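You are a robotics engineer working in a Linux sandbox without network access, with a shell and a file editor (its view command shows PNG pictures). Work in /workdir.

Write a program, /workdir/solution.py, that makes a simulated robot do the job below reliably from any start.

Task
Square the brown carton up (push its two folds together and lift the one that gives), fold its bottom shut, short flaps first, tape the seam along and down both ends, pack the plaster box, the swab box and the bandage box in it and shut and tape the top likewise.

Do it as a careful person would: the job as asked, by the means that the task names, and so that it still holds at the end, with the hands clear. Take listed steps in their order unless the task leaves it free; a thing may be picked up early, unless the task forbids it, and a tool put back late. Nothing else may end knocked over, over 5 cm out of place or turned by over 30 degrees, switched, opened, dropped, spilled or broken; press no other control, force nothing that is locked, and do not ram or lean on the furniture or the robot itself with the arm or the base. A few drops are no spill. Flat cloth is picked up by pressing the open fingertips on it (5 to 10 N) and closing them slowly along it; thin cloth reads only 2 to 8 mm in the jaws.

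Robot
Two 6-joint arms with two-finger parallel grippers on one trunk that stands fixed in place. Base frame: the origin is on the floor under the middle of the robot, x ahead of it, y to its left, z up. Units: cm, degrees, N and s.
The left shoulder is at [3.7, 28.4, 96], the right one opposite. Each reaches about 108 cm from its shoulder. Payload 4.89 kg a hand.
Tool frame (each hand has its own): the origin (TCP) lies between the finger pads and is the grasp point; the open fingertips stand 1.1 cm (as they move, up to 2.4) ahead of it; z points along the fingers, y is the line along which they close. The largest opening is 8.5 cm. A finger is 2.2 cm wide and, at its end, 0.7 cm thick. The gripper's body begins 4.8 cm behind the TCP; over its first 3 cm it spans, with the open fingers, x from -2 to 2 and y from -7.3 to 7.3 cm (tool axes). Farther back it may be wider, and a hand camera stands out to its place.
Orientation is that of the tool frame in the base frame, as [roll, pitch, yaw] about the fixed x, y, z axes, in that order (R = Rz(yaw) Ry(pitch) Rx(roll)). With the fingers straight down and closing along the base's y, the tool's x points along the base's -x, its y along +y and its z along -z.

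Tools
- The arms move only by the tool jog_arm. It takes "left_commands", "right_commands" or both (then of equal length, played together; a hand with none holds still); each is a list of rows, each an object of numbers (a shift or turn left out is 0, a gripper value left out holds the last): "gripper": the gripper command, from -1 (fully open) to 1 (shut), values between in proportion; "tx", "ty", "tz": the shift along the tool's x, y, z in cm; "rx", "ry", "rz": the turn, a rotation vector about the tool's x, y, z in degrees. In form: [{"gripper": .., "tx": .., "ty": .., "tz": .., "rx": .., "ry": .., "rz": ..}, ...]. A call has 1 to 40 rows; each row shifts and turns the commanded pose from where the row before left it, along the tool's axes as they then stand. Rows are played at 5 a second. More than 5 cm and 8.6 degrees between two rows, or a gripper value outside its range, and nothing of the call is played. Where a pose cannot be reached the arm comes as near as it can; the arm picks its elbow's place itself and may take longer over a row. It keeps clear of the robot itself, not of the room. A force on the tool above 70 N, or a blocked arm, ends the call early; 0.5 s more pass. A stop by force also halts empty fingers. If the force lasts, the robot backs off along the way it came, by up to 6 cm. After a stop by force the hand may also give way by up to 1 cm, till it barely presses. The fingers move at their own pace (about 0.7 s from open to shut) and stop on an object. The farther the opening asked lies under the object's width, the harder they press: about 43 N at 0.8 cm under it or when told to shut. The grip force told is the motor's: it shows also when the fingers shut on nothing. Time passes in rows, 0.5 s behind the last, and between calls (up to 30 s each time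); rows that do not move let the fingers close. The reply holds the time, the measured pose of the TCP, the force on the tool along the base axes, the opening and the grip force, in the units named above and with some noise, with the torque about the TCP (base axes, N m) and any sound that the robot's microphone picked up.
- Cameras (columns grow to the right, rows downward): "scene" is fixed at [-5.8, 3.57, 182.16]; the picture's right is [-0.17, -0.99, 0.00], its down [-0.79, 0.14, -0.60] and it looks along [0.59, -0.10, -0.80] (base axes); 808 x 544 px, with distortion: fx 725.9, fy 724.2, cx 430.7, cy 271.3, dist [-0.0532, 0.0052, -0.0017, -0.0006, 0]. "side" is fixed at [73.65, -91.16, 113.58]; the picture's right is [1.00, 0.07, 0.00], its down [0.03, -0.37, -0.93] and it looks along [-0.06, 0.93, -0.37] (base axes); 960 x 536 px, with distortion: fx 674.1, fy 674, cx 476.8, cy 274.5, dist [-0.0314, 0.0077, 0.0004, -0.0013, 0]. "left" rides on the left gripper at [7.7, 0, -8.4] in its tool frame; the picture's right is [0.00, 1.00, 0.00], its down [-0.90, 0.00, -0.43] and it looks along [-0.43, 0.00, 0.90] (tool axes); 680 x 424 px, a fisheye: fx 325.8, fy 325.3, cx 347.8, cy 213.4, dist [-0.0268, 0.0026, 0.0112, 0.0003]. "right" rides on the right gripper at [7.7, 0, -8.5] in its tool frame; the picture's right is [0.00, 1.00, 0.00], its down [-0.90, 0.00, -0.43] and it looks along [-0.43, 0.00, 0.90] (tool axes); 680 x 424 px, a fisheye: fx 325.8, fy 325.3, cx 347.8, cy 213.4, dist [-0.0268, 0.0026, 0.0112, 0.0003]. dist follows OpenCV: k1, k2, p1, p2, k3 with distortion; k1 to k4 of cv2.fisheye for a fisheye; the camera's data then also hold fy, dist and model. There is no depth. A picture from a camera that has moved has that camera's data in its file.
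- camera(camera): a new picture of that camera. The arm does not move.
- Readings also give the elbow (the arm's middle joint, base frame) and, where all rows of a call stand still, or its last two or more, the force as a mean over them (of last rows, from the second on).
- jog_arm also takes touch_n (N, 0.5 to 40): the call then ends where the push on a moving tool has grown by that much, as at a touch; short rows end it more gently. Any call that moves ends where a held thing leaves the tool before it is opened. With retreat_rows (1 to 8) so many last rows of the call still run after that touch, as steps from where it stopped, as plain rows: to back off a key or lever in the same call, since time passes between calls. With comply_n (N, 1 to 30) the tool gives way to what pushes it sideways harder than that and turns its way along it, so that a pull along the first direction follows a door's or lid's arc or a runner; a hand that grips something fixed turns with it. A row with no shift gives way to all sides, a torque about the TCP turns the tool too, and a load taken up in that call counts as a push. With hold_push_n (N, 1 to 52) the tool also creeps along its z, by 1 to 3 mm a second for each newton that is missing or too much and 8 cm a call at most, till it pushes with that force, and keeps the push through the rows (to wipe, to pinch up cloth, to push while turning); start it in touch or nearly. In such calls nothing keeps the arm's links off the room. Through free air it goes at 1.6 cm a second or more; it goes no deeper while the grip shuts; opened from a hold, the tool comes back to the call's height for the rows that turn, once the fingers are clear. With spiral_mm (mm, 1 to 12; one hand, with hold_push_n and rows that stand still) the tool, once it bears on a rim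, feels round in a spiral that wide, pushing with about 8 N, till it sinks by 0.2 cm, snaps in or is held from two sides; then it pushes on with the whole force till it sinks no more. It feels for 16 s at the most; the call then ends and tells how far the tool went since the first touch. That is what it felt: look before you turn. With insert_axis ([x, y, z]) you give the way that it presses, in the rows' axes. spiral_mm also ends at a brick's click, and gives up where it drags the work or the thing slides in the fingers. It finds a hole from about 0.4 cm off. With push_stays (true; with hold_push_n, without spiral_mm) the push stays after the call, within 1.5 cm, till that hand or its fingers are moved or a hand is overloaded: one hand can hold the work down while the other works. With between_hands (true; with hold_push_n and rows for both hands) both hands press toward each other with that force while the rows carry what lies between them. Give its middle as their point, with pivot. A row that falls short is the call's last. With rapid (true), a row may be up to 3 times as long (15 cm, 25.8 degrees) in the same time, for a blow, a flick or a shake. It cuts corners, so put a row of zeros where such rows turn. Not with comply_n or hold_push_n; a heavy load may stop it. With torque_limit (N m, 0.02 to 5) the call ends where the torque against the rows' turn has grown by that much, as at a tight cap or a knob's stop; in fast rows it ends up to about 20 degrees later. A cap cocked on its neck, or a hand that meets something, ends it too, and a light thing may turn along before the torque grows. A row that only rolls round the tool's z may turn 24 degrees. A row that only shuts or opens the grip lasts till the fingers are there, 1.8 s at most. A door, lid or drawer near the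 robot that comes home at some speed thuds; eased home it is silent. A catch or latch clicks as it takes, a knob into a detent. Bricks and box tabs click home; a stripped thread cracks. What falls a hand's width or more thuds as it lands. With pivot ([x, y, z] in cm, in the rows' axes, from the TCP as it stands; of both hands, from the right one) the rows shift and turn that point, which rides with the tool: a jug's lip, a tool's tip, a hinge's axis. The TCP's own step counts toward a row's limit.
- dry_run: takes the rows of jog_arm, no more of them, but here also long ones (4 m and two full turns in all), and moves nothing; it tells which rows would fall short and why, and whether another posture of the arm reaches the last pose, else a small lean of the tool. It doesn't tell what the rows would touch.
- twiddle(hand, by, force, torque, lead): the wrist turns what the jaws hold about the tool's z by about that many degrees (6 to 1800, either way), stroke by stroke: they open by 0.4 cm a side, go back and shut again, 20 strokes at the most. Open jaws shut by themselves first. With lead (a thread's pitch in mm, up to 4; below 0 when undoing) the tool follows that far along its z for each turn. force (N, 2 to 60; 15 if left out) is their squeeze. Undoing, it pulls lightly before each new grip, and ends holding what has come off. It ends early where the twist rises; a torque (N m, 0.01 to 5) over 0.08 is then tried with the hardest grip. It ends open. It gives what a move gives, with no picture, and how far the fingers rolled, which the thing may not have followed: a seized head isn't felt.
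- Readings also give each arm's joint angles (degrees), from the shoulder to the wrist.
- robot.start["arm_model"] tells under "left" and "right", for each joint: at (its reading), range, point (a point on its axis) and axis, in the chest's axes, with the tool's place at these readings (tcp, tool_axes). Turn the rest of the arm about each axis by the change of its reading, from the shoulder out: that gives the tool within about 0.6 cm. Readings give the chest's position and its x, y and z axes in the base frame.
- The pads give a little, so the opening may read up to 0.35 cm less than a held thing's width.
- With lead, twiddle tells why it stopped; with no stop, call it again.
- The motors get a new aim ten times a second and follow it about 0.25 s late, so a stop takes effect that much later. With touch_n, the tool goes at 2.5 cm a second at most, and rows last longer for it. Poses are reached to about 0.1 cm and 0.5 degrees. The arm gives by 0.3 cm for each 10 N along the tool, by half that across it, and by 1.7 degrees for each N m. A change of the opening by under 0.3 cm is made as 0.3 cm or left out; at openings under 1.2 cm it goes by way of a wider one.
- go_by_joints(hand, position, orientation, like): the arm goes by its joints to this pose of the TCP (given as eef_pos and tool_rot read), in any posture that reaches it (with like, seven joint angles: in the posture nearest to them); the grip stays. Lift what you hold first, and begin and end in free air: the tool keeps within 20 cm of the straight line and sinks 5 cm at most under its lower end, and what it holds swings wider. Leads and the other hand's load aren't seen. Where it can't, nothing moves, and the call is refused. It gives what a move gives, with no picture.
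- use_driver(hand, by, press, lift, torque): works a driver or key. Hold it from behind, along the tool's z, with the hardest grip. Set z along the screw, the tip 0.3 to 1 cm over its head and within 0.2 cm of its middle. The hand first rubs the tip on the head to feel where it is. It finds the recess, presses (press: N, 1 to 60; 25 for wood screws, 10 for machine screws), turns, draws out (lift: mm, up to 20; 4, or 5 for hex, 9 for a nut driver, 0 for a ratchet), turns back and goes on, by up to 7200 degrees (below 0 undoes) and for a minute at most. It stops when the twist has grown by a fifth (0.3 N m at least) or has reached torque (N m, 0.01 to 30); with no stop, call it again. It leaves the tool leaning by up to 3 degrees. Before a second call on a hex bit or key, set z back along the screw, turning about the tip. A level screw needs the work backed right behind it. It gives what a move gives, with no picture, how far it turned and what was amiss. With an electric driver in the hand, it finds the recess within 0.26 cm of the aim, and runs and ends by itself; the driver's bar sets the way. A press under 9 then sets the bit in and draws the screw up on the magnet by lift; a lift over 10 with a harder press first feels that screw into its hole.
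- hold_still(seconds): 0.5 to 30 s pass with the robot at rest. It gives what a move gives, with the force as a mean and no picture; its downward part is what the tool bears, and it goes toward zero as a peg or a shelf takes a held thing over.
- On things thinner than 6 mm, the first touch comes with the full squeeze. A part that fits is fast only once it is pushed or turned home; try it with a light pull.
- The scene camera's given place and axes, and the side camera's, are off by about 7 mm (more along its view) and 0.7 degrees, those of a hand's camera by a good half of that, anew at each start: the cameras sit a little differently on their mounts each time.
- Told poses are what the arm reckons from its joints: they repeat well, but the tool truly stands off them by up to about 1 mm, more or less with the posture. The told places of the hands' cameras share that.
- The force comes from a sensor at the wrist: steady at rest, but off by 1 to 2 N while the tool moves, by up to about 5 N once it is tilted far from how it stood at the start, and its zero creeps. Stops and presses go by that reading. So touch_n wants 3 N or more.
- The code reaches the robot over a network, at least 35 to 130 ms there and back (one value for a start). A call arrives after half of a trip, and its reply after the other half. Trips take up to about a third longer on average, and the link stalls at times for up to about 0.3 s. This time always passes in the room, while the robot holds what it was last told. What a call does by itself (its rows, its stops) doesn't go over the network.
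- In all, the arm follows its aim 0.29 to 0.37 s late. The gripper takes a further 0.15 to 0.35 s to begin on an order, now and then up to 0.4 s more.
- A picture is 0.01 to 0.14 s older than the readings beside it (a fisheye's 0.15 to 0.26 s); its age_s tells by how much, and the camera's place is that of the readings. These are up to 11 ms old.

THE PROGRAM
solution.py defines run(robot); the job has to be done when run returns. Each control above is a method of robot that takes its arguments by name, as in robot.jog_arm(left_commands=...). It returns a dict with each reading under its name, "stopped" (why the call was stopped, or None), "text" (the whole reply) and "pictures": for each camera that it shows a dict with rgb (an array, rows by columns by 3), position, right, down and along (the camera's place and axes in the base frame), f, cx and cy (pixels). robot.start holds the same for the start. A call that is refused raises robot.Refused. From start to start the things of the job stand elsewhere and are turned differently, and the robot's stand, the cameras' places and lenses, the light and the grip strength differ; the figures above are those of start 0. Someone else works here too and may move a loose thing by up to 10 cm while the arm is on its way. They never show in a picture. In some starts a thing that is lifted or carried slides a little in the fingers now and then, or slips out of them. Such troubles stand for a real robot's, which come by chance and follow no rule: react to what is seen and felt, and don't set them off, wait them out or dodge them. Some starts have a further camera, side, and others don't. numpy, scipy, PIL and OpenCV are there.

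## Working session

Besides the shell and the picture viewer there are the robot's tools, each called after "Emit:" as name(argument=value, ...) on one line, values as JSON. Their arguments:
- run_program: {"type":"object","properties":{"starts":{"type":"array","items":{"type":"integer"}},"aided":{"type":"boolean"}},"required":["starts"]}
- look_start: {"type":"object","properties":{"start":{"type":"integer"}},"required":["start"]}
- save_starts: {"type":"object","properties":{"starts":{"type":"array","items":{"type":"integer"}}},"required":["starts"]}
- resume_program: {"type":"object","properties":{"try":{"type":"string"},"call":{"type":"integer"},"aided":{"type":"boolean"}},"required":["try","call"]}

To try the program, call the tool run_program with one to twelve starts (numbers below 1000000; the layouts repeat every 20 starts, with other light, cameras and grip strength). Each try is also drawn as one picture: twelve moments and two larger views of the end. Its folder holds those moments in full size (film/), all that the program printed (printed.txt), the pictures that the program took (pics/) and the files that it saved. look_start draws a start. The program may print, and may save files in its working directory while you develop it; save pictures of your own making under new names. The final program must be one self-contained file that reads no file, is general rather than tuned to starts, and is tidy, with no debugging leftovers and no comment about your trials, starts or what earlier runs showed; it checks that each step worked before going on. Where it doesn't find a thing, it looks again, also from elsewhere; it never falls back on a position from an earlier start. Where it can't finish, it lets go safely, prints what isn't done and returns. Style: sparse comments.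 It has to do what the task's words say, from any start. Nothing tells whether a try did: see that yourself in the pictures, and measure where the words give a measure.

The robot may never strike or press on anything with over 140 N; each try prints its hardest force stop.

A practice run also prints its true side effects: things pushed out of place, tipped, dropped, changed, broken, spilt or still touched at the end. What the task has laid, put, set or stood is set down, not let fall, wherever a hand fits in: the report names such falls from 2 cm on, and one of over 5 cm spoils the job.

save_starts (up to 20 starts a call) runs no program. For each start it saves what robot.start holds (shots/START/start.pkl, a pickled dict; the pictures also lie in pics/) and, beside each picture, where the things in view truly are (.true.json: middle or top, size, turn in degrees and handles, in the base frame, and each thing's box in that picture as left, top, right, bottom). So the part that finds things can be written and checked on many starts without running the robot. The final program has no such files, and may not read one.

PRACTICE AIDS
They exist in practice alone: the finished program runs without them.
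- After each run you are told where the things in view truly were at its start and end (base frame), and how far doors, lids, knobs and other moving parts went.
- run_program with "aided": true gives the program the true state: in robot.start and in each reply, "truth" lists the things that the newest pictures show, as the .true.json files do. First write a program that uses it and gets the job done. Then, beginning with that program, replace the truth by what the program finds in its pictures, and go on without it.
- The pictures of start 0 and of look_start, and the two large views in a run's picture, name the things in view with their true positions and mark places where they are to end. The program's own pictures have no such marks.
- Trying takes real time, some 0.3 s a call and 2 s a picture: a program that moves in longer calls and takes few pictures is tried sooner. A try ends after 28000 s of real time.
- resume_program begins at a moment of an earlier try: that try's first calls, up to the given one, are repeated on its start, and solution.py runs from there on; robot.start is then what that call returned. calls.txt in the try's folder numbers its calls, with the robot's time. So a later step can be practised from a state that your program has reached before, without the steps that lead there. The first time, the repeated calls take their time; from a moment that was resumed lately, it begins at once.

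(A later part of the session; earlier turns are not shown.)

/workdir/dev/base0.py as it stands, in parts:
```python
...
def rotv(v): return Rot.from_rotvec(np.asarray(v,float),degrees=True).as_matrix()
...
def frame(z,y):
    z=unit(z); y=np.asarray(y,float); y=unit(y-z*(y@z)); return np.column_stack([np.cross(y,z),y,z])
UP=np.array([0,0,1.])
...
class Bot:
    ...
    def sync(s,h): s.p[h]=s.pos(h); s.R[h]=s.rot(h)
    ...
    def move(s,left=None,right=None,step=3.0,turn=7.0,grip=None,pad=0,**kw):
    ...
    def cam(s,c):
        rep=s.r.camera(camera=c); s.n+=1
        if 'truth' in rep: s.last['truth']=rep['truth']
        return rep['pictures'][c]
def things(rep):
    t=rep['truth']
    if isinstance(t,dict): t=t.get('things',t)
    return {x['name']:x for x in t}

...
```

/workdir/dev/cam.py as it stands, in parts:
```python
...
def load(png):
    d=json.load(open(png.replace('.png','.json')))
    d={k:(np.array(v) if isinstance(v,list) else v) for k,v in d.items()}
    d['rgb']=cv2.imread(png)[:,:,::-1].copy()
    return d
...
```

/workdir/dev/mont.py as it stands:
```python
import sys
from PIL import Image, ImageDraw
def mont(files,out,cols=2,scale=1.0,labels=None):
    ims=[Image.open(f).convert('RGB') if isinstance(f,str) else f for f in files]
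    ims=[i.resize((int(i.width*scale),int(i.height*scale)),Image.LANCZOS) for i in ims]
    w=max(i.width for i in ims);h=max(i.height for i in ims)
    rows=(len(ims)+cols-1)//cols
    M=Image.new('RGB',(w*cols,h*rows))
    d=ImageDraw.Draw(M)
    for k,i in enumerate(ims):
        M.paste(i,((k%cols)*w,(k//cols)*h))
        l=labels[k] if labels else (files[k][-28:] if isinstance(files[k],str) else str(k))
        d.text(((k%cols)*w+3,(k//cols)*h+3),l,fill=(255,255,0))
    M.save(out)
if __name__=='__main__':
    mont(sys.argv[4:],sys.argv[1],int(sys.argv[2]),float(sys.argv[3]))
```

View /workdir/v/m.png

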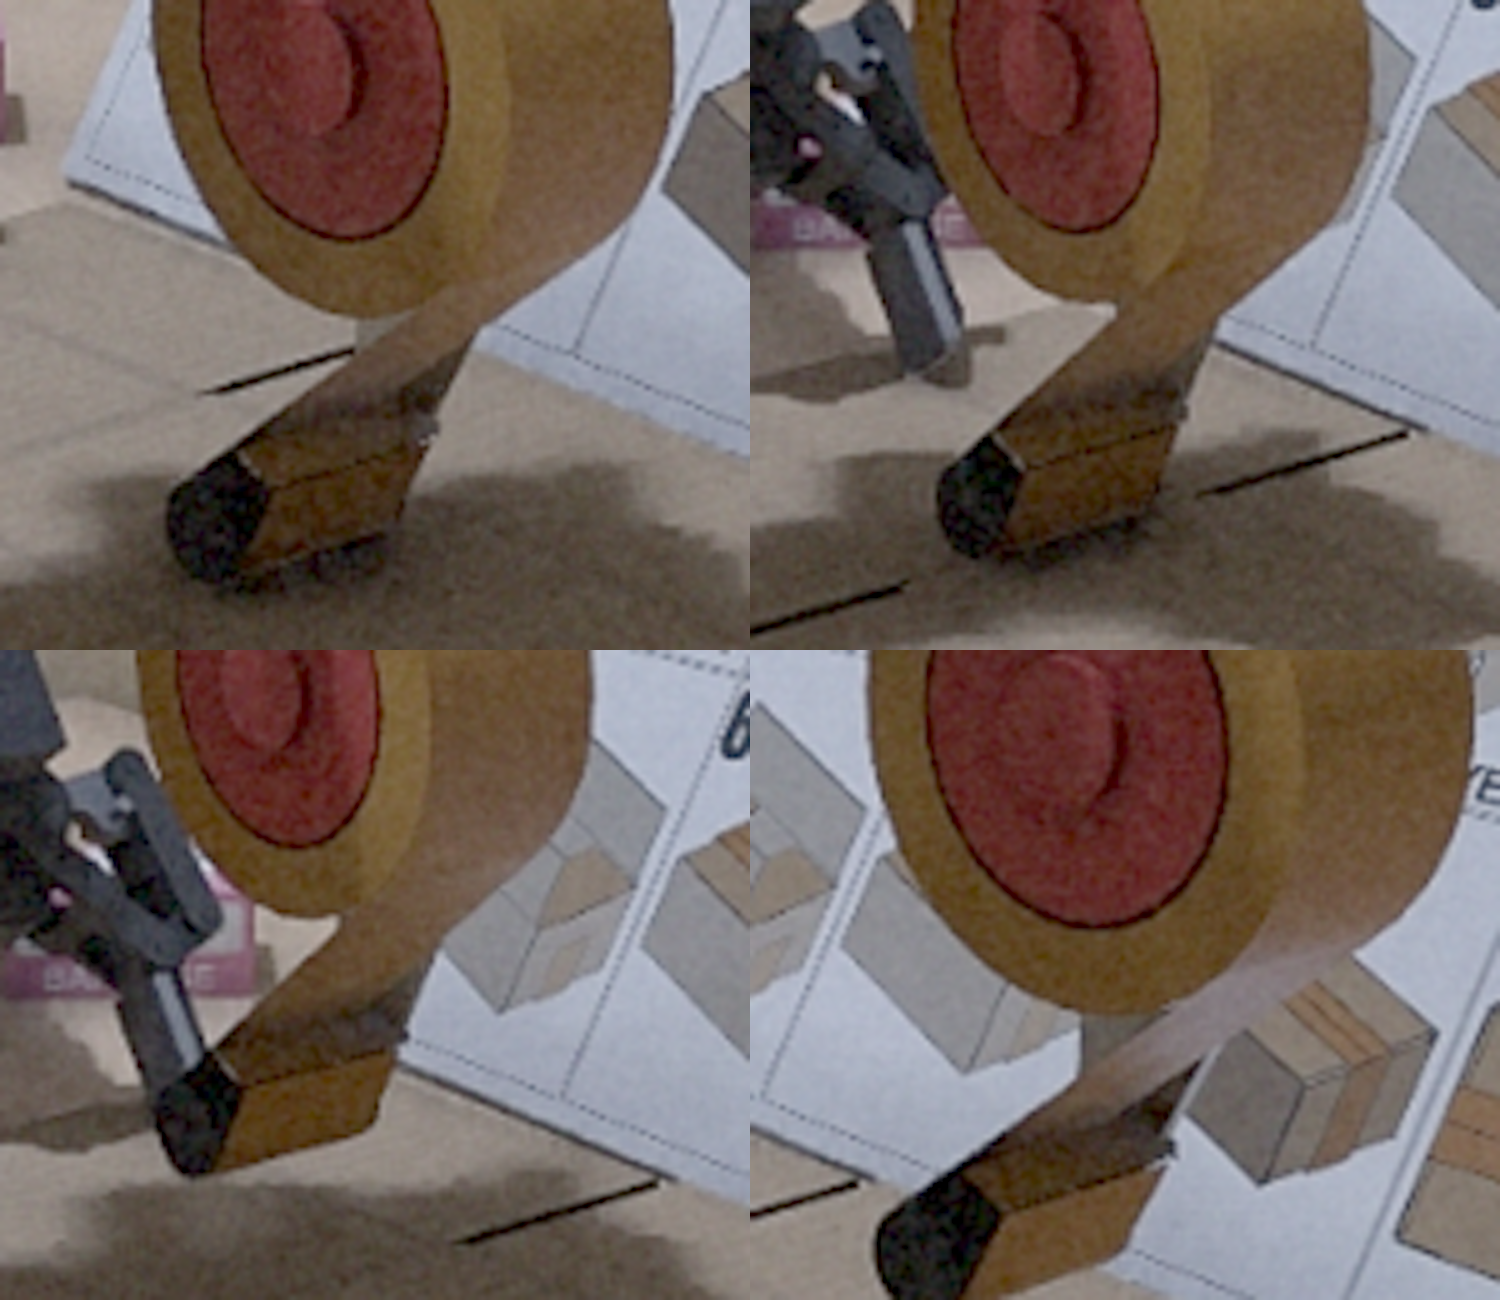

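View /workdir/runs/010_start13/pics/007_side.png

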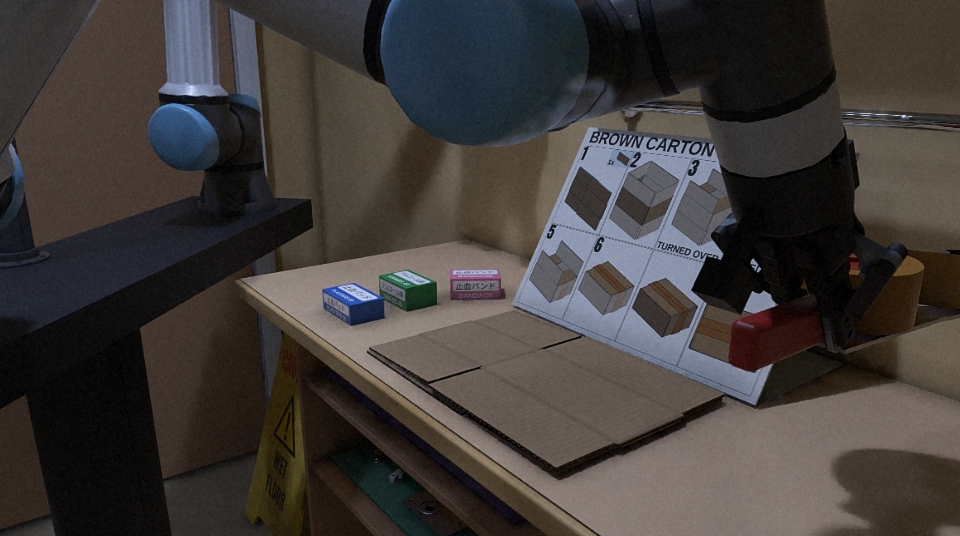

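```bash
cd /workdir; sed -n 1,22p runs/010_start13/calls.txt; cat > dev/e4.py <<'E'
def run(robot):
    b=Bot(robot)
    import pickle
    a=np.radians(-45); u=np.array([np.cos(a),np.sin(a),0]); v=np.cross(UP,u)
    b.cam('side'); T=things(b.last); g=T['brown carton']
    O=np.array([*g['centre'][:2],72.]); b.B=np.column_stack([u,v,UP]); b.O=O
    P=lambda x,y,z:O+x*u+y*v+z*UP
    def M(th):
        t=np.radians(th); A=np.cos(t)*u+np.sin(t)*UP; return np.column_stack([A,np.cross(-v,A),-v])
    ph=np.array([-20.15,3.6,.2]); Rh=rotv([0,-30,0])@frame(-UP,[0,1,0])
    def Gp(x,y,z,th): return (P(x,y,z)+M(th)@ph,M(th)@Rh)
    b.move(left=(P(-25,0,25),None),right=Gp(12,0,6,-60),pad=1)
    def test(x,y,dx,press,z=2.4):
        print('TEST',x,y,dx,press)
        b.sync('right'); b.move(right=Gp(x,y,3.3,-60))
        b.move(right=Gp(x,y,0,-60),touch_n=4,step=.25)
        z=(b.p['right']-Gp(x,y,0,-60)[0])[2]
        b.move(right=Gp(x,y,z-press,-60),pad=6)
        b.move(right=Gp(x+dx,y,z-press,-60),step=.5,pad=3)
        b.move(right=Gp(x+dx,y,z+3,-60),step=.7,pad=3); b.cam('side')
    test(20,0,-5,.9)
    test(1,0,-6,.6)
    test(-6,0,5,.6)
    test(20,-8.5,-6,.6)
    test(0,-8.5,-6,.6)
E
cat dev/base0.py dev/e4.py > solution.py
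```

```text
1 2.5 s jog_arm
2 5.3 s jog_arm
3 7.6 s jog_arm
4 10.9 s jog_arm
5 11.0 s camera
6 11.2 s camera
7 17.5 s jog_arm
8 17.6 s camera
9 17.7 s camera
10 22.3 s jog_arm
11 23.6 s jog_arm
12 25.4 s jog_arm
13 25.4 s camera
14 27.5 s jog_arm
15 29.1 s jog_arm
16 29.2 s camera
17 30.9 s jog_arm
18 32.9 s jog_arm
19 35.2 s jog_arm
20 37.5 s jog_arm
21 37.7 s camera
22 37.8 s camera
```

Emit:
resume_program(try="010_start13", call=10, aided=true)

```text
start 13: the program ran to its end; ended at 87 s after 32 calls; force stops 0; side effects: carton gun is still touched; picture: runs/011_start13/film.png
truly, at the start (base frame, cm): brown carton middle [65.0, -7.1, 72.2], turned -45.0 degrees; plaster box middle [42.1, 6.0, 73.6], turned -45.0 degrees; brown carton inside top [62.0, -10.1, 79.8], turned -45.0 degrees; swab box middle [48.8, 12.7, 73.9], turned -45.0 degrees; bandage box middle [58.8, 17.6, 73.8], turned 11.0 degrees; brown carton back bottom flap middle [69.5, -23.8, 73.1], turned to 0.0 degrees (shut 90.0, open 0.0); brown carton right bottom flap middle [72.3, -26.0, 72.4], turned to -0.0 degrees (shut 90.0, open 0.0); brown carton back wall middle [75.6, -17.7, 73.1], turned to 178.0 degrees (shut 90.0, open 0.0); brown carton right wall middle [78.1, -20.2, 72.4], turned to 2.0 degrees (shut 90.0, open 0.0); brown carton front bottom flap middle [58.9, -13.2, 72.2], turned to 0.0 degrees (shut 90.0, open 0.0); brown carton right top flap middle [83.9, -14.3, 72.4], turned to -0.0 degrees (shut 90.0, open 0.0); brown carton back top flap middle [81.7, -11.6, 73.1], turned to 0.0 degrees (shut 90.0, open 0.0); brown carton left bottom flap middle [56.7, -10.4, 72.8], turned to 0.0 degrees (shut 90.0, open 0.0); red tape gun middle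 [96.5, -32.9, 74.9], turned 45.0 degrees; brown carton left wall middle [62.5, -4.6, 72.8], turned to 2.0 degrees (shut 90.0, open 0.0); brown carton front top flap middle [71.1, -1.0, 72.2], turned to 0.0 degrees (shut 90.0, open 0.0)
truly, at the end (base frame, cm): brown carton middle [65.0, -7.1, 72.2], turned -45.0 degrees; plaster box middle [42.1, 6.0, 73.6], turned -45.0 degrees; brown carton inside top [62.0, -10.1, 79.9], turned -45.0 degrees; swab box middle [48.8, 12.7, 73.9], turned -45.0 degrees; bandage box middle [58.8, 17.6, 73.8], turned 11.0 degrees; red tape gun middle [53.0, -7.0, 92.1], turned -45.0 degrees; brown carton left bottom flap middle [56.7, -10.4, 72.8], turned to 0.4 degrees (shut 90.0, open 0.0); brown carton left wall middle [62.5, -4.6, 72.8], turned to 2.0 degrees (shut 90.0, open 0.0); brown carton front bottom flap middle [58.9, -13.2, 72.2], turned to -0.0 degrees (shut 90.0, open 0.0); brown carton left top flap middle [68.4, 1.2, 72.8], turned to 0.0 degrees (shut 90.0, open 0.0); brown carton front top flap middle [71.1, -1.0, 72.2], turned to 0.0 degrees (shut 90.0, open 0.0); brown carton back bottom flap middle [69.5, -23.8, 73.1], turned to 0.4 degrees (shut 90.0, open 0.0); brown carton back wall middle [75.6, -17.7, 73.1], turned to 178.0 degrees (shut 90.0, open 0.0); brown carton right bottom flap middle [72.3, -26.0, 72.4], turned to -0.0 degrees (shut 90.0, open 0.0); brown carton back top flap middle [81.7, -11.6, 73.1], turned to 0.0 degrees (shut 90.0, open 0.0); brown carton right wall middle [78.1, -20.2, 72.4], turned to 2.0 degrees (shut 90.0, open 0.0)
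truly, parts that move: brown carton back bottom flap turns from 90 (shut) to 0 (open) degrees: 0 at the start, 0 to 0.4 on the way, 0.4 at the end; brown carton right bottom flap turns from 90 (shut) to 0 (open) degrees: -0 at the start, -0 to -0 on the way, -0 at the end; brown carton back wall turns from 90 (shut) to 0 (open) degrees: 178 at the start, 178 to 178 on the way, 178 at the end; brown carton right wall turns from 90 (shut) to 0 (open) degrees: 2 at the start, 2 to 2 on the way, 2 at the end; brown carton front bottom flap turns from 90 (shut) to 0 (open) degrees: 0 at the start, 0 to 0.1 on the way, -0 at the end; brown carton right top flap turns from 90 (shut) to 0 (open) degrees: -0 at the start, -0 to -0 on the way, 0 at the end; brown carton back top flap turns from 90 (shut) to 0 (open) degrees: 0 at the start, 0 to 0 on the way, 0 at the end; brown carton left bottom flap turns from 90 (shut) to 0 (open) degrees: 0 at the start, 0 to 0.4 on the way, 0.4 at the end
 -0.14] re [-0.1  0.4  0.2] F [ 1.3  0.4 -2.3] T [-0.21  0.42  0.1 ] g 2.21 40.9 q [ 24  30 123 217  85 144]
TEST 20 -8.5 -6 0.6
#21 t=63.2 stop=None
   r [13.01 -8.8  22.61] e [-0.03 -0.1   0.06] re [-0.1  0.2 -0.3] F [ 1.6  0.8 -2.5] T [-0.2   0.42  0.12] g 2.21 40.4 q [ -6  30 127 217  59 130]
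#22 t=65.6 stop=stopped in row 9 (right hand): the force on the tool changed by as much as was asked; the commanded pose now lies on the row's line, as far along as the tool got
   r [13.01 -8.88 21.2 ] e [-0.03 -0.18  1.95] re [ 0.2 -0.2 -0.3] F [ 1.6  0.4 -0.2] T [-0.16  0.21  0.13] g 2.21 41.3 q [ -6  33 127 220  59 130]
    TXT ["stopped in row 9 (right hand): the force on the tool changed by as much as was asked; the commanded pose now lies on the row's line, as far along as the tool got"]
#23 t=67.7 stop=None
   r [13.02 -8.75 21.01] e [-0.02 -0.05  0.41] re [ 0.2 -1.4  0.2] F [0.4 0.1 9.1] T [-0.16 -0.3   0.11] g 2.21 41.0 q [ -6  34 127 221  59 129]
#24 t=71.5 stop=None
   r [ 7.05 -8.76 21.08] e [ 0.01 -0.06  0.48] re [ 0.2 -2.   0.1] F [ 2.8 -0.1  8.7] T [-0.23 -0.62  0.1 ] g 2.21 40.6 q [  0  32 131 226  65 132]
#25 t=74.0 stop=None
   r [ 7.   -8.7  24.24] e [-0.04  0.    0.04] re [-0.   0.2  0.1] F [ 1.6  0.8 -3.5] T [-0.07  0.4   0.12] g 2.21 41.1 q [  0  26 131 218  64 133]
TEST 0 -8.5 -6 0.6
#27 t=75.8 stop=None
   r [-7.01 -8.68 22.55] e [-0.06  0.02 -0.  ] re [-0.1 -0.1 -0.1] F [ 2.4  0.4 -2.8] T [-0.13  0.49  0.26] g 2.21 40.9 q [ 18  27 137 228  80 141]
#28 t=78.0 stop=stopped in row 8 (right hand): the force on the tool changed by as much as was asked; the commanded pose now lies on the row's line, as far along as the tool got
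   r [-6.89 -8.7  21.39] e [ 0.06 -0.    2.14] re [-0.2 -0.4 -0.1] F [ 2.4  0.6 -0.9] T [-0.16  0.35  0.25] g 2.21 41.7 q [ 18  29 137 230  80 141]
    TXT ["stopped in row 8 (right hand): the force on the tool changed by as much as was asked; the commanded pose now lies on the row's line, as far along as the tool got"]
#29 t=80.1 stop=None
   r [-7.09 -8.8  21.25] e [-0.13 -0.1   0.46] re [ 0.4 -1.1 -0.1] F [ 0.1 -0.4 11.7] T [-0.38 -0.25  0.09] g 2.21 40.5 q [ 18  30 137 232  80 141]
#30 t=83.8 stop=None
   r [-13.    -8.68  21.07] e [-0.04  0.02  0.28] re [ 0.4 -0.9 -0.1] F [3.  1.3 5.3] T [-0.3  -0.13  0.19] g 2.21 40.5 q [ 27  31 137 233  89 145]
#31 t=86.4 stop=None
   r [-13.04  -8.68  24.46] e [-0.08  0.02  0.07] re [ 0.3  0.3 -0.1] F [ 1.1  1.1 -3.1] T [-0.14  0.37  0.06] g 2.21 40.9 q [ 27  24 137 226  88 146]
```

```bash
cd /workdir; grep -v TXT runs/011_start13/printed.txt | cut -c1-130 | head -50; python3 dev/mont.py v/m.png 2 0.8 $(ls runs/011_start13/pics/*side.png | tail -4)
```

```text
#2 t=25.3 stop=None
   l [-24.9   -0.11  25.02] e [ 0.1  -0.11  0.02] re [0.2 0.3 0.1] F [-0.5  1.1  0.5] T [-0.12  0.02 -0.07] g 8.51 0.0 q [ 14  -2 
   r [ 5.05 -0.21 25.25] e [ 0.01 -0.01 -0.  ] re [-0.3  0.2 -0. ] F [ 2.4  1.1 -3.1] T [-0.14  0.45  0.22] g 2.21 40.9 q [  9  30
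TEST 20 0 -5 0.9
#3 t=26.7 stop=None
   r [13.01 -0.18 22.57] e [-0.03  0.02  0.02] re [ 0.3 -0.2  0. ] F [ 1.2  0.8 -2.6] T [-0.21  0.4   0.11] g 2.21 40.5 q [  2  36
#4 t=28.9 stop=stopped in row 8 (right hand): the force on the tool changed by as much as was asked; the commanded pose now lies o
   r [12.99 -0.18 21.29] e [-0.05  0.02  2.04] re [ 0.2 -0.5  0. ] F [2.1 0.6 0.4] T [-0.23  0.23  0.2 ] g 2.21 40.8 q [  2  38 11
#5 t=31.1 stop=None
   r [13.02 -0.24 21.04] e [-0.02 -0.04  0.65] re [ 0.3 -1.6  0. ] F [ 0.6  0.6 10.9] T [-0.13 -0.49  0.14] g 2.21 41.1 q [  2  39
#6 t=34.4 stop=None
   r [ 8.24 -0.25 20.96] e [ 0.2  -0.05  0.57] re [ 0.2 -2.2 -0.2] F [3.5 0.5 8.7] T [-0.13 -0.83  0.16] g 2.24 40.4 q [  6  38 11
#7 t=36.9 stop=None
   r [ 8.12 -0.15 24.35] e [0.08 0.05 0.06] re [-0.1  0.4 -0. ] F [ 2.1  0.8 -3. ] T [-0.13  0.43  0.18] g 2.21 40.6 q [  6  32 11
TEST 1 0 -6 0.6
#9 t=38.9 stop=None
   r [-6.01 -0.23 22.54] e [-0.05 -0.03 -0.01] re [ 0.1 -0.1  0.1] F [ 1.6  0.3 -2.5] T [-0.15  0.45  0.2 ] g 2.21 41.1 q [ 22  33
#10 t=40.9 stop=stopped in row 7 (right hand): the force on the tool changed by as much as was asked; the commanded pose now lies 
   r [-5.98 -0.25 21.45] e [-0.02 -0.05  2.2 ] re [-0.  -0.3  0.2] F [ 1.9  0.5 -0.9] T [-0.13  0.28  0.19] g 2.21 40.8 q [ 22  34
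#11 t=43.1 stop=None
   r [-6.08 -0.24 21.34] e [-0.12 -0.04  0.49] re [ 0.3 -0.9 -0.2] F [0.6 1.1 8.4] T [-0.3  -0.11  0.16] g 2.21 40.9 q [ 22  35 12
#12 t=46.8 stop=None
   r [-11.94  -0.16  21.15] e [0.01 0.04 0.3 ] re [ 0.1 -0.9 -0.3] F [2.8 0.8 4.2] T [-0.18 -0.16  0.23] g 2.21 41.0 q [ 29  35 12
#13 t=49.4 stop=None
   r [-11.97  -0.22  24.52] e [-0.01 -0.02  0.07] re [-0.   0.2 -0.3] F [ 2.8  0.8 -2.3] T [-0.23  0.51  0.27] g 2.21 40.5 q [ 29 
TEST -6 0 5 0.6
#15 t=50.4 stop=None
   r [-12.93  -0.24  22.55] e [ 0.03 -0.04 -0.  ] re [0.1 0.  0. ] F [ 1.7  1.6 -2.5] T [-0.24  0.44  0.15] g 2.21 40.8 q [ 30  33
#16 t=52.8 stop=stopped in row 9 (right hand): the force on the tool changed by as much as was asked; the commanded pose now lies 
   r [-12.91  -0.2   21.19] e [0.05 0.   1.94] re [ 0.1 -0.4  0.2] F [ 0.8  0.8 -0.6] T [-0.28  0.28  0.05] g 2.21 41.1 q [ 30  35
#17 t=54.9 stop=None
   r [-13.05  -0.21  21.09] e [-0.09 -0.01  0.5 ] re [ 0.4 -0.9  0.2] F [0.6 0.8 9.5] T [-0.09 -0.25  0.21] g 2.21 40.7 q [ 30  35
#18 t=58.3 stop=None
   r [-8.08 -0.25 21.22] e [-0.12 -0.05  0.63] re [ 0.4 -1.2  0.2] F [-1.1  0.5 13.4] T [-0.11 -0.41  0.12] g 2.21 40.9 q [ 24  35
#19 t=60.8 stop=None
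   r [-7.93 -0.15 24.05] e [ 0.03  0.05 -0.14] re [-0.1  0.4  0.2] F [ 1.3  0.4 -2.3] T [-0.21  0.42  0.1 ] g 2.21 40.9 q [ 24  30
TEST 20 -8.5 -6 0.6
#21 t=63.2 stop=None
   r [13.01 -8.8  22.61] e [-0.03 -0.1   0.06] re [-0.1  0.2 -0.3] F [ 1.6  0.8 -2.5] T [-0.2   0.42  0.12] g 2.21 40.4 q [ -6  30
#22 t=65.6 stop=stopped in row 9 (right hand): the force on the tool changed by as much as was asked; the commanded pose now lies 
   r [13.01 -8.88 21.2 ] e [-0.03 -0.18  1.95] re [ 0.2 -0.2 -0.3] F [ 1.6  0.4 -0.2] T [-0.16  0.21  0.13] g 2.21 41.3 q [ -6  33
#23 t=67.7 stop=None
   r [13.02 -8.75 21.01] e [-0.02 -0.05  0.41] re [ 0.2 -1.4  0.2] F [0.4 0.1 9.1] T [-0.16 -0.3   0.11] g 2.21 41.0 q [ -6  34 12
#24 t=71.5 stop=None
   r [ 7.05 -8.76 21.08] e [ 0.01 -0.06  0.48] re [ 0.2 -2.   0.1] F [ 2.8 -0.1  8.7] T [-0.23 -0.62  0.1 ] g 2.21 40.6 q [  0  32
#25 t=74.0 stop=None
   r [ 7.   -8.7  24.24] e [-0.04  0.    0.04] re [-0.   0.2  0.1] F [ 1.6  0.8 -3.5] T [-0.07  0.4   0.12] g 2.21 41.1 q [  0  26
TEST 0 -8.5 -6 0.6
#27 t=75.8 stop=None
   r [-7.01 -8.68 22.55] e [-0.06  0.02 -0.  ] re [-0.1 -0.1 -0.1] F [ 2.4  0.4 -2.8] T [-0.13  0.49  0.26] g 2.21 40.9 q [ 18  27
```

View /workdir/v/m.png

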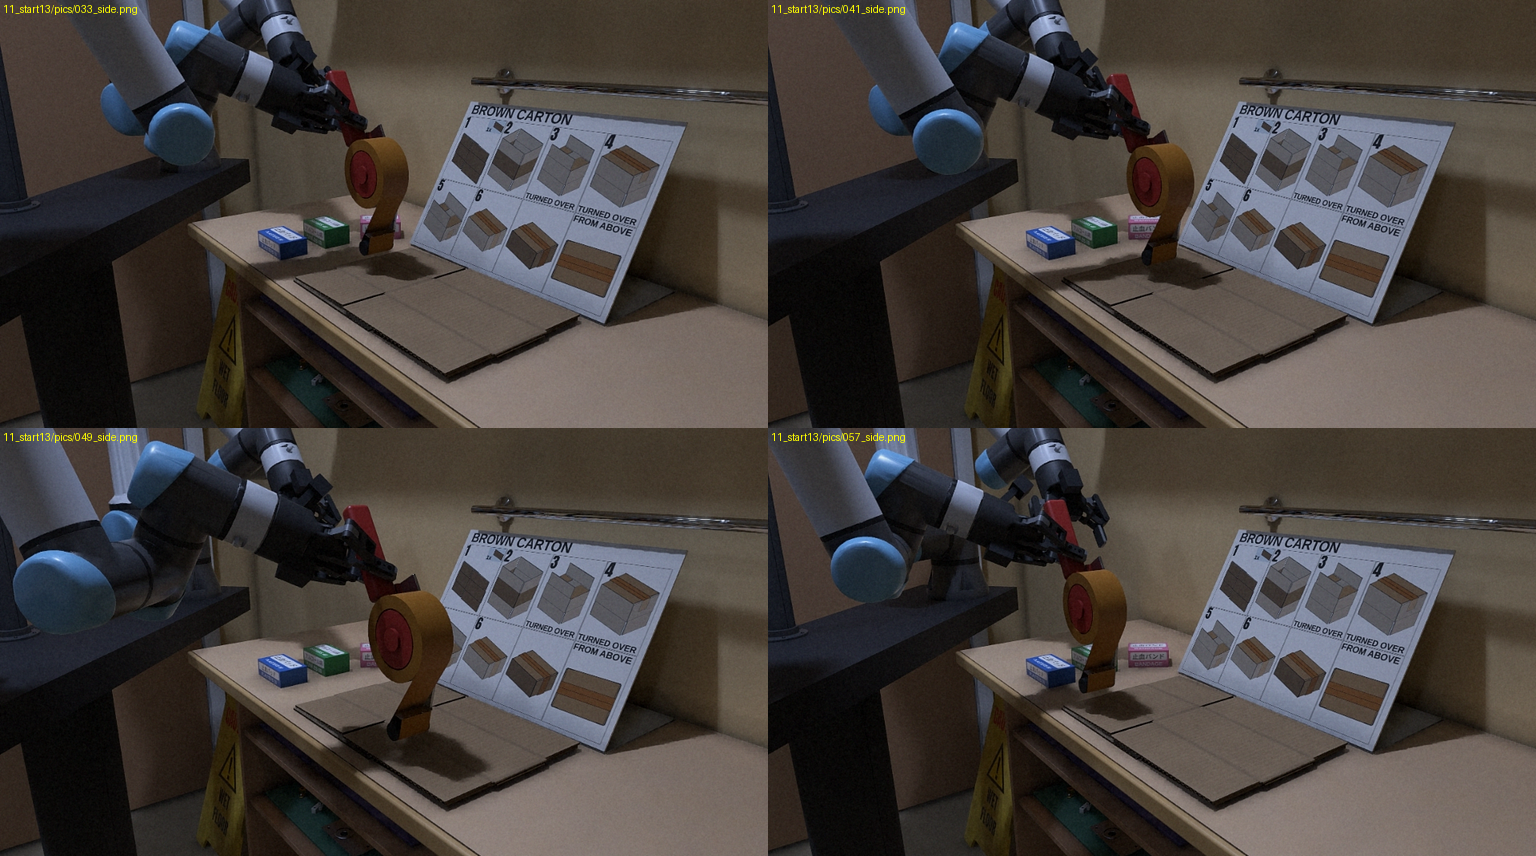

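```bash
cd /workdir; cat > dev/e4.py <<'E'
def run(robot):
    b=Bot(robot)
    a=np.radians(-45); u=np.array([np.cos(a),np.sin(a),0]); v=np.cross(UP,u)
    b.cam('side'); T=things(b.last); g=T['brown carton']
    O=np.array([*g['centre'][:2],72.]); b.B=np.column_stack([u,v,UP]); b.O=O
    P=lambda x,y,z:O+x*u+y*v+z*UP
    def M(th):
        t=np.radians(th); A=np.cos(t)*u+np.sin(t)*UP; return rotv(UP*90)@np.column_stack([A,np.cross(-v,A),-v])
    ph=np.array([-20.15,3.6,.2]); Rh=rotv([0,-30,0])@frame(-UP,[0,1,0])
    def Gp(x,y,z,th): return (P(x,y,z)+M(th)@ph,M(th)@Rh)
    b.move(left=(P(-25,0,25),None),right=Gp(-3.5,0,6,-60),pad=1)
    def test(x,y,dx,press,z=2.4):
        print('TEST',x,y,dx,press)
        b.sync('right'); b.move(right=Gp(x,y,3.3,-60))
        b.move(right=Gp(x,y,0,-60),touch_n=4,step=.25)
        z=(b.p['right']-Gp(x,y,0,-60)[0])[2]
        b.move(right=Gp(x,y,z-press,-60),pad=6)
        b.move(right=Gp(x,y+dx,z-press,-60),step=.5,pad=3)
        b.move(right=Gp(x,y+dx,z+3,-60),step=.7,pad=3); b.cam('side')
    test(-3.5,1,-5,.7)
    test(-3.5,-2,-6,.7)
    test(-3.5,-2,6,.7)
E
cat dev/base0.py dev/e4.py > solution.py
```

```text
(no output)
```

Emit:
resume_program(try="010_start13", call=10, aided=true)

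```text
start 13: the program ran to its end; ended at 61 s after 20 calls; force stops 0; side effects: carton gun is still touched; picture: runs/012_start13/film.png
truly, at the start (base frame, cm): brown carton middle [65.0, -7.1, 72.2], turned -45.0 degrees; plaster box middle [42.1, 6.0, 73.6], turned -45.0 degrees; brown carton inside top [62.0, -10.1, 79.8], turned -45.0 degrees; swab box middle [48.8, 12.7, 73.9], turned -45.0 degrees; bandage box middle [58.8, 17.6, 73.8], turned 11.0 degrees; brown carton back bottom flap middle [69.5, -23.8, 73.1], turned to 0.0 degrees (shut 90.0, open 0.0); brown carton right bottom flap middle [72.3, -26.0, 72.4], turned to -0.0 degrees (shut 90.0, open 0.0); brown carton back wall middle [75.6, -17.7, 73.1], turned to 178.0 degrees (shut 90.0, open 0.0); brown carton right wall middle [78.1, -20.2, 72.4], turned to 2.0 degrees (shut 90.0, open 0.0); brown carton front bottom flap middle [58.9, -13.2, 72.2], turned to 0.0 degrees (shut 90.0, open 0.0); brown carton right top flap middle [83.9, -14.3, 72.4], turned to -0.0 degrees (shut 90.0, open 0.0); brown carton back top flap middle [81.7, -11.6, 73.1], turned to 0.0 degrees (shut 90.0, open 0.0); brown carton left bottom flap middle [56.7, -10.4, 72.8], turned to 0.0 degrees (shut 90.0, open 0.0); red tape gun middle [96.5, -32.9, 74.9], turned 45.0 degrees; brown carton left wall middle [62.5, -4.6, 72.8], turned to 2.0 degrees (shut 90.0, open 0.0); brown carton front top flap middle [71.1, -1.0, 72.2], turned to 0.0 degrees (shut 90.0, open 0.0)
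truly, at the end (base frame, cm): brown carton middle [65.0, -7.1, 72.2], turned -45.0 degrees; plaster box middle [42.1, 6.0, 73.6], turned -45.0 degrees; brown carton inside top [62.0, -10.1, 79.8], turned -45.0 degrees; swab box middle [48.8, 12.7, 73.9], turned -45.0 degrees; bandage box middle [58.8, 17.6, 73.8], turned 11.0 degrees; red tape gun middle [63.7, -3.5, 91.9], turned 44.0 degrees; brown carton left wall middle [62.5, -4.6, 72.8], turned to 2.0 degrees (shut 90.0, open 0.0); brown carton left bottom flap middle [56.7, -10.4, 72.8], turned to 0.2 degrees (shut 90.0, open 0.0); brown carton front bottom flap middle [58.9, -13.2, 72.2], turned to 0.0 degrees (shut 90.0, open 0.0); brown carton left top flap middle [68.4, 1.2, 72.8], turned to 0.3 degrees (shut 90.0, open 0.0); brown carton front top flap middle [71.1, -1.0, 72.2], turned to 0.1 degrees (shut 90.0, open 0.0); brown carton back wall middle [75.6, -17.7, 73.1], turned to 178.0 degrees (shut 90.0, open 0.0); brown carton back bottom flap middle [69.5, -23.8, 73.1], turned to 0.0 degrees (shut 90.0, open 0.0); brown carton back top flap middle [81.7, -11.6, 73.1], turned to 0.0 degrees (shut 90.0, open 0.0); carton leaflet middle [87.0, 4.2, 85.3], turned -45.0 degrees; brown carton right wall middle [78.1, -20.2, 72.4], turned to 2.0 degrees (shut 90.0, open 0.0)
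truly, parts that move: brown carton back bottom flap turns from 90 (shut) to 0 (open) degrees: 0 at the start, 0 to 0 on the way, 0 at the end; brown carton right bottom flap turns from 90 (shut) to 0 (open) degrees: -0 at the start, -0 to -0 on the way, -0 at the end; brown carton back wall turns from 90 (shut) to 0 (open) degrees: 178 at the start, 178 to 178 on the way, 178 at the end; brown carton right wall turns from 90 (shut) to 0 (open) degrees: 2 at the start, 2 to 2 on the way, 2 at the end; brown carton front bottom flap turns from 90 (shut) to 0 (open) degrees: 0 at the start, 0 to 0.1 on the way, 0 at the end; brown carton right top flap turns from 90 (shut) to 0 (open) degrees: -0 at the start, -0 to -0 on the way, -0 at the end; brown carton back top flap turns from 90 (shut) to 0 (open) degrees: 0 at the start, 0 to 0 on the way, 0 at the end; brown carton left bottom flap turns from 90 (shut) to 0 (open) degrees: 0 at the start, 0 to 0.4 on the way, 0.2 at the end
 78 39  0]
#7 t=37.0 stop=None
   r [ -3.36 -11.    24.4 ] e [-0.06 -0.04  0.02] re [-0.1  0.2 -0.1] F [ 3.3  1.8 -2.9] T [-0.42 -0.01  0.19] g 2.21 40.4 q [-3 26 95 73 40  1]
TEST -3.5 -2 -6 0.7
#9 t=38.0 stop=None
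   r [-3.26 -8.97 22.53] e [ 0.04 -0.02 -0.02] re [0.2 0.  0.4] F [ 3.6  2.1 -1.9] T [-0.48 -0.16  0.26] g 2.21 40.6 q [-2 29 93 75 39  2]
#10 t=40.2 stop=stopped in row 8 (right hand): the force on the tool changed by as much as was asked; the commanded pose now lies on the row's line, as far along as the tool got
   r [-3.24 -8.99 21.31] e [ 0.06 -0.04  2.06] re [0.3 0.  0.3] F [ 3.1  1.7 -0.9] T [-0.35 -0.2   0.19] g 2.21 40.7 q [-2 30 94 77 39  2]
    TXT ["stopped in row 8 (right hand): the force on the tool changed by as much as was asked; the commanded pose now lies on the row's line, as far along as the tool got"]
#11 t=42.3 stop=None
   r [-3.15 -8.94 21.05] e [0.15 0.02 0.44] re [ 1.9 -0.2 -0.1] F [ 1.3  0.1 15.5] T [ 0.55 -0.21  0.27] g 2.21 41.0 q [-2 30 95 78 38  1]
#12 t=46.1 stop=None
   r [ -3.22 -14.85  21.02] e [0.08 0.11 0.41] re [ 1.7 -0.3 -0.2] F [1.5 3.3 7.9] T [ 0.61 -0.17  0.27] g 2.24 40.9 q [ -6  24 103  78  42  -3]
#13 t=48.6 stop=None
   r [ -3.32 -14.91  24.33] e [-0.02  0.04  0.02] re [-0.4 -0.1 -0.2] F [ 2.3  1.8 -3. ] T [-0.42 -0.08  0.16] g 2.21 40.8 q [ -6  22 100  73  42  -1]
TEST -3.5 -2 6 0.7
#15 t=50.1 stop=None
   r [-3.34 -8.94 22.59] e [-0.04  0.01  0.04] re [0.1 0.1 0.1] F [ 2.8  1.7 -3. ] T [-0.42 -0.08  0.18] g 2.21 41.0 q [-2 29 93 76 39  2]
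#16 t=52.2 stop=stopped in row 7 (right hand): the force on the tool changed by as much as was asked; the commanded pose now lies on the row's line, as far along as the tool got
   r [-3.29 -8.96 21.34] e [ 0.01 -0.    2.09] re [0.2 0.1 0.2] F [ 2.8  1.9 -2.6] T [-0.39 -0.05  0.21] g 2.21 40.8 q [-2 30 94 77 39  2]
    TXT ["stopped in row 7 (right hand): the force on the tool changed by as much as was asked; the commanded pose now lies on the row's line, as far along as the tool got"]
#17 t=54.3 stop=None
   r [-3.26 -8.96 21.12] e [ 0.04 -0.    0.48] re [ 1.6 -0.   0.2] F [ 1.8 -0.3 14. ] T [ 0.46 -0.22  0.22] g 2.21 40.7 q [-2 30 94 78 38  1]
#18 t=58.0 stop=None
   r [-3.17 -2.91 21.07] e [0.13 0.04 0.43] re [ 1.6 -0.1  0. ] F [ 2.5  0.1 13.7] T [ 0.45 -0.25  0.24] g 2.21 40.7 q [ 2 36 86 78 36  6]
#19 t=60.6 stop=None
   r [-3.23 -2.92 24.23] e [ 0.07  0.04 -0.11] re [-0.2  0.1  0.2] F [ 3.3  1.6 -2.8] T [-0.42 -0.04  0.18] g 2.21 41.1 q [ 2 34 83 74 36  7]
```

```bash
cd /workdir
cat > /tmp/l.py <<'E'
import json,glob,pickle,numpy as np
np.set_printoptions(precision=1,suppress=True,linewidth=200)
for i in range(20):
    T={}
    for f in glob.glob(f'shots/{i}/pics/*.true.json')+glob.glob(f'shots/{i}/*.true.json'):
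        d=json.load(open(f)); d=d['things'] if isinstance(d,dict) else d
        for t in d: T[t['name']]=t
    s=pickle.load(open(f'shots/{i}/start.pkl','rb'))
    c=T['brown carton']; L=T.get('carton leaflet',c); a=np.radians(c['yaw']); B=np.array([[np.cos(a),np.sin(a)],[-np.sin(a),np.cos(a)]]); O=np.array(c['centre'][:2])
    o=f"{i:2d} c{O} {c['yaw']:.0f} z{c['centre'][2]} chest{np.array(s['chest position'])} {list(s['pictures'])[-1][:2]}{len(s['pictures'])}"
    for n in ['carton leaflet','red tape gun','plaster box','swab box','bandage box']:
        if n in T: o+=f" |{n[:4]} {B@(np.array(T[n]['centre'][:2])-O)} {T[n]['yaw']-c['yaw']:.0f}"
    print(o)
print(T['carton leaflet']); print(T['red tape gun']); print(T['brown carton']); print([ (k,v.get('size')) for k,v in T.items()])
E
python3 /tmp/l.py; cat dev/e2.py
```

```text
 0 c[ 72.1 -14.2] -45 z72.2 chest[-0. -0. 96.] si4 |plas [-29.1 -10. ] 222 |swab [-28.4   1.4] 13 |band [-21.8  15.5] 5
 1 c[52.7 -5.6] -51 z72.2 chest[ 0. -0. 96.] si4 |cart [11.5 27.6] 8 |red  [47.5 16.5] 80 |plas [-25.4  -9.4] 82 |swab [-21.5   3.9] 101 |band [-24.2  15.4] 99
 2 c[65.  -7.1] -45 z72.2 chest[ 0.  0. 96.] si4 |plas [-22.8  -8.1] 1 |swab [-20.3   1.9] 151 |band [-20.6  13.6] 17
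 3 c[ 40.9 -14.1] -99 z72.2 chest[-0. -0. 96.] si4 |cart [ 5.3 24.7] 9 |red  [40.6 15.9] 90 |plas [-25.8 -13.6] -4 |swab [-21.3  -2.7] 12 |band [-27.9   7.4] 263
 4 c[ 65.  -18.4] -51 z72.2 chest[ 0. -0. 96.] si4 |plas [-33.6  -5.3] 108 |swab [-25.9   0.8] -83 |band [-27.9  14.8] 142
 5 c[ 75.4 -16.9] -51 z72.2 chest[-0.  0. 96.] si4 |plas [-30.3 -12.8] 21 |swab [-24.3   1.3] 81 |band [-34.7   8.3] 192
 6 c[71.4 -2.4] -50 z72.2 chest[-0.  0. 96.] si4 |cart [ 0.1 25.1] 8 |plas [-33.6 -10.5] 6 |swab [-35.3   1.3] -4 |band [-27.5  13.8] -82
 7 c[ 66.7 -10.2] -44 z72.2 chest[-0.  0. 96.] si4 |red  [36.9  2.3] 96 |plas [-28.3  -8.6] -34 |swab [-28.4   3.4] 109 |band [-27.3  13.8] 181
 8 c[ 71.5 -13.7] -40 z72.2 chest[-0.  0. 96.] si4 |cart [ 3.  28.2] -5 |plas [-37.4   0.9] -6 |swab [-38.6  11.1] 24 |band [-36.3  22.1] 215
 9 c[ 75.  -13.7] -35 z72.2 chest[ 0.  0. 96.] si4 |plas [-32.6  -0.2] -62 |swab [-26.7  10.1] -9 |band [-21.   19.7] 28
10 c[65.  0.] -45 z72.2 chest[ 0.  0. 96.] si4 |plas [-23.9  -8.8] 100 |swab [-27.8   2.6] -41 |band [-25.5  12. ] 0
11 c[ 68.1 -10.5] -45 z72.2 chest[-0.  0. 96.] si4 |red  [38.6  5.8] 111 |plas [-29.3  -8.3] 174 |swab [-33.3   1.9] 1 |band [-25.7  15.5] -32
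12 c[ 73.  -10.3] -40 z72.2 chest[ 0. -0. 96.] si4 |plas [-28.4  -4. ] 173 |swab [-32.1   6.8] 200 |band [-31.1  18.5] -58
13 c[65.  -7.1] -45 z72.2 chest[-0.  0. 96.] si4 |red  [40.5  4. ] 90 |plas [-25.5  -6.9] 0 |swab [-25.5   2.5] 0 |band [-21.8  13.1] 56
14 c[ 69.5 -17.9] -37 z72.2 chest[-0. -0. 96.] si4 |cart [ 5.6 27.5] -8 |plas [-33.8  -0.3] -1 |swab [-27.3  11.6] 154 |band [-22.7  22.8] 158
15 c[ 77.5 -16.9] -53 z72.2 chest[-0.  0. 96.] si4 |plas [-29.5  -9.9] 228 |swab [-35.4   0.7] 7 |band [-29.5  12.3] 173
16 c[68.6 -3.6] -45 z72.2 chest[-0. -0. 96.] si4 |red  [40.4  4. ] 90 |plas [-24.8 -10. ] 36 |swab [-28.6   2.7] -61 |band [-29.9  13.9] -77
17 c[65.9 -0.8] -29 z72.2 chest[ 0.  0. 96.] si4 |plas [-23.8   3.9] 162 |swab [-18.4  12.8] -19 |band [-23.9  26.2] 112
18 c[ 75.6 -10.6] -45 z72.2 chest[ 0. -0. 96.] si4 |cart [ 7.6 23.5] 0 |plas [-25.5  -6.9] 0 |swab [-26.2   3.4] 186 |band [-30.3  12.6] -99
19 c[ 73.1 -19.6] -39 z72.2 chest[-0.  0. 96.] si4 |plas [-36.   -1.8] -70 |swab [-33.4   8.6] 0 |band [-31.2  20.7] -33
def run(robot):
    b=Bot(robot); T=things(robot.start); g=T['brown carton']
    a=np.radians(g['yaw']); u=np.array([np.cos(a),np.sin(a),0]); v=np.cross(UP,u)
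    O=np.array([*g['centre'][:2],72.]); b.B=np.column_stack([u,v,UP]); b.O=O
    P=lambda x,y,z:O+x*u+y*v+z*UP
    gap=5; t=tip(gap); E=np.array([-1.1,0,t])
    b.verbose=False
    def edge(h): return b.B.T@(b.pos(h)+b.rot(h)@E-O)
    def show(s): print(s,'R',edge('right')[[0,2]],'FL',(b.B.T@b.force('left'))[[0,2]],'FR',(b.B.T@b.force('right'))[[0,2]],b.last['stopped'])
    def st():
        b.cam('side'); T=things(b.last); c=b.B.T@(np.array(T['brown carton']['centre'])-O); ph=T['brown carton right wall']['now']; print('    phi',ph,c,T['brown carton']['tilt']); return ph,c[0]
    def L(x,z,l=8): R=rotv(-v*l)@frame(-UP,v); return (P(x,0,z)-R@E,R)
    def Rr(x,z,l=18): R=rotv(v*l)@frame(-UP,-v); return (P(x,0,z)-R@E,R)
    b.move(left=L(-12,22),right=Rr(27,22),grip={'left':gcmd(gap),'right':gcmd(gap)})
    b.move(left=L(-12.5,2),right=Rr(27,2),pad=1)
    b.move(left=L(-12.5,.35),right=Rr(27,.87),step=.5,pad=1)
    b.move(left=L(-11,.35),right=Rr(25.2,.87),step=.3,pad=2)
    def arc(ph,c=0,r=15):
        f=np.radians(ph); return Rr(11-c+r*np.cos(f),.35+r*np.sin(f),np.interp(ph,[30,100],[18,40]))
    A=((8,.8),(15,.7),(25,.4),(35,.2),(45,.2),(60,.2),(70,.1),(80,0),(86,0,14.9))
    def LL(ph):
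        l=np.interp(ph,[50,86],[8,24]); return L(-11-np.interp(ph,[50,86],[0,.25]),max(.35,2.2*np.sin(np.radians(l))+.05),l)
    b.move(right=[arc(*x) for x in A],left=[LL(x[0]) for x in A],step=1,pad=3); show(86); st()
    def rw(ph,r=13.5,o=0):
        f=np.radians(ph); return Rr(11+r*np.cos(f)+(.35+o)*np.sin(f),.35+r*np.sin(f)-(.35+o)*np.cos(f),40)
    def lw(ph,r=6,o=0,l=50):
        f=np.radians(ph); return L(-11+r*np.cos(f)-(.35+o)*np.sin(f),.35+r*np.sin(f)+(.35+o)*np.cos(f),l)
    b.move(left=[L(-12,1.2,24),lw(86,o=.8),lw(86,o=.1)],step=1.5,pad=1); show('left up')
    b.move(right=[arc(86,-.6,15),rw(86)],step=.7,pad=1); show('right down'); ph=86
    for top in (115,125,135):
        ps=list(range(int(ph),top,5))+[top]
        b.move(left=[lw(p) for p in ps],right=[rw(p) for p in ps],step=1,pad=3); show(top); st()
        ps=list(range(top,74,-5))
        b.move(left=[lw(max(p,90)) for p in ps],right=[rw(p) for p in ps],step=1,pad=3); show('back'); ph,c=st()
        if ph>86: break
    robot.hold_still(seconds=30); st()Traceback (most recent call last):
  File "/tmp/l.py", line 14, in <module>
    print(T['carton leaflet']); print(T['red tape gun']); print(T['brown carton']); print([ (k,v.get('size')) for k,v in T.items()])
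          ~^^^^^^^^^^^^^^^^^^
KeyError: 'carton leaflet'
```

```bash
cd /workdir; python3 - <<'E'
import json,glob
seen=set()
for f in glob.glob('shots/1/**/*.true.json',recursive=True)+glob.glob('shots/18/**/*.true.json',recursive=True):
    d=json.load(open(f)); d=d['things'] if isinstance(d,dict) else d
    for t in d:
        if t['name'] not in seen and ('flap' not in t['name'] or 'left b' in t['name']): seen.add(t['name']); print(t)
E
cat dev/ortho.py
```

```text
{'name': 'brown carton', 'centre': [52.7, -5.6, 72.2], 'size': [22.0, 9.6, 0.4], 'yaw': -51.0, 'tilt': 0, 'foot_top_z': [72.0, 72.3]}
{'name': 'plaster box', 'centre': [29.4, 8.2, 73.6], 'size': [9.5, 5.5, 3.2], 'yaw': 31.0, 'tilt': 0, 'foot_top_z': [72.0, 75.2], 'box': [373, 290, 413, 310]}
{'name': 'brown carton inside', 'top': [49.4, -8.2, 79.8], 'size': [20.8, 13.8], 'yaw': -51.0}
{'name': 'swab box', 'centre': [42.2, 13.5, 73.9], 'size': [8.5, 5.5, 3.8], 'yaw': 50.0, 'tilt': 0, 'foot_top_z': [72.0, 75.8], 'box': [428, 286, 467, 310]}
{'name': 'bandage box', 'centre': [49.4, 22.9, 73.8], 'size': [8.0, 5.2, 3.6], 'yaw': 48.0, 'tilt': 0, 'foot_top_z': [72.0, 75.6], 'box': [467, 281, 503, 302]}
{'name': 'brown carton right wall', 'centre': [64.2, -20.1, 72.4], 'moves': 'turns', 'axis': [-0.78, -0.62, 0.0], 'pivot': [59.5, -14.2, 72.3], 'now': 2.0, 'shut_open': [90.0, 0.0], 'box': [488, 362, 532, 369]}
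{'name': 'brown carton back wall', 'centre': [62.0, -17.3, 73.1], 'moves': 'turns', 'axis': [-0.78, -0.62, 0.0], 'pivot': [68.9, -25.9, 72.9], 'now': 178.0, 'shut_open': [90.0, 0.0], 'box': [448, 328, 533, 368]}
{'name': 'red tape gun', 'centre': [95.4, -32.1, 74.9], 'size': [30.7, 12.5, 5.8], 'yaw': 29.0, 'tilt': 0, 'foot_top_z': [72.0, 77.8], 'handles': [[88.1, -38.1, 74.9]], 'box': [568, 355, 748, 408]}
{'name': 'carton leaflet', 'centre': [81.4, 2.8, 85.3], 'size': [42.0, 19.3, 26.5], 'yaw': -43.0, 'tilt': 0, 'foot_top_z': [72.0, 98.5], 'box': [510, 202, 696, 368]}
{'name': 'brown carton left bottom flap', 'centre': [67.3, -14.0, 72.8], 'handles': [[66.9, -17.8, 72.9]], 'moves': 'turns', 'axis': [0.71, -0.71, 0.03], 'pivot': [70.0, -11.3, 72.8], 'now': 0.0, 'shut_open': [90.0, 0.0], 'box': [495, 330, 573, 375]}
{'name': 'brown carton left wall', 'centre': [73.1, -8.1, 72.8], 'moves': 'turns', 'axis': [-0.71, -0.71, 0.0], 'pivot': [78.4, -13.4, 72.9], 'now': 2.0, 'shut_open': [90.0, 0.0], 'box': [451, 319, 537, 365]}
import sys; sys.path.insert(0,'dev')
from cam import *
from mont import mont
from PIL import Image
def top(c,z=72,x0=10,x1=140,y0=-90,y1=60,s=4,grid=10):
    im=plane(c,[x1,y1,z],[0,-1,0],[-1,0,0],y1-y0,x1-x0,s).copy()
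    for x in np.arange(np.ceil(x0/grid)*grid,x1,grid):
        for y in np.arange(np.ceil(y0/grid)*grid,y1,grid):
            cv2.circle(im,(int((y1-y)*s),int((x1-x)*s)),1,(0,255,0) if (x%50 or y%50) else (255,0,0),-1)
    return Image.fromarray(im)
if __name__=='__main__':
    ids=[int(a) for a in sys.argv[1:]]
    mont([top(load(f'shots/{i}/pics/000_scene.png'),s=3.2) for i in ids],'v/a.png',4,1,[str(i) for i in ids])
```

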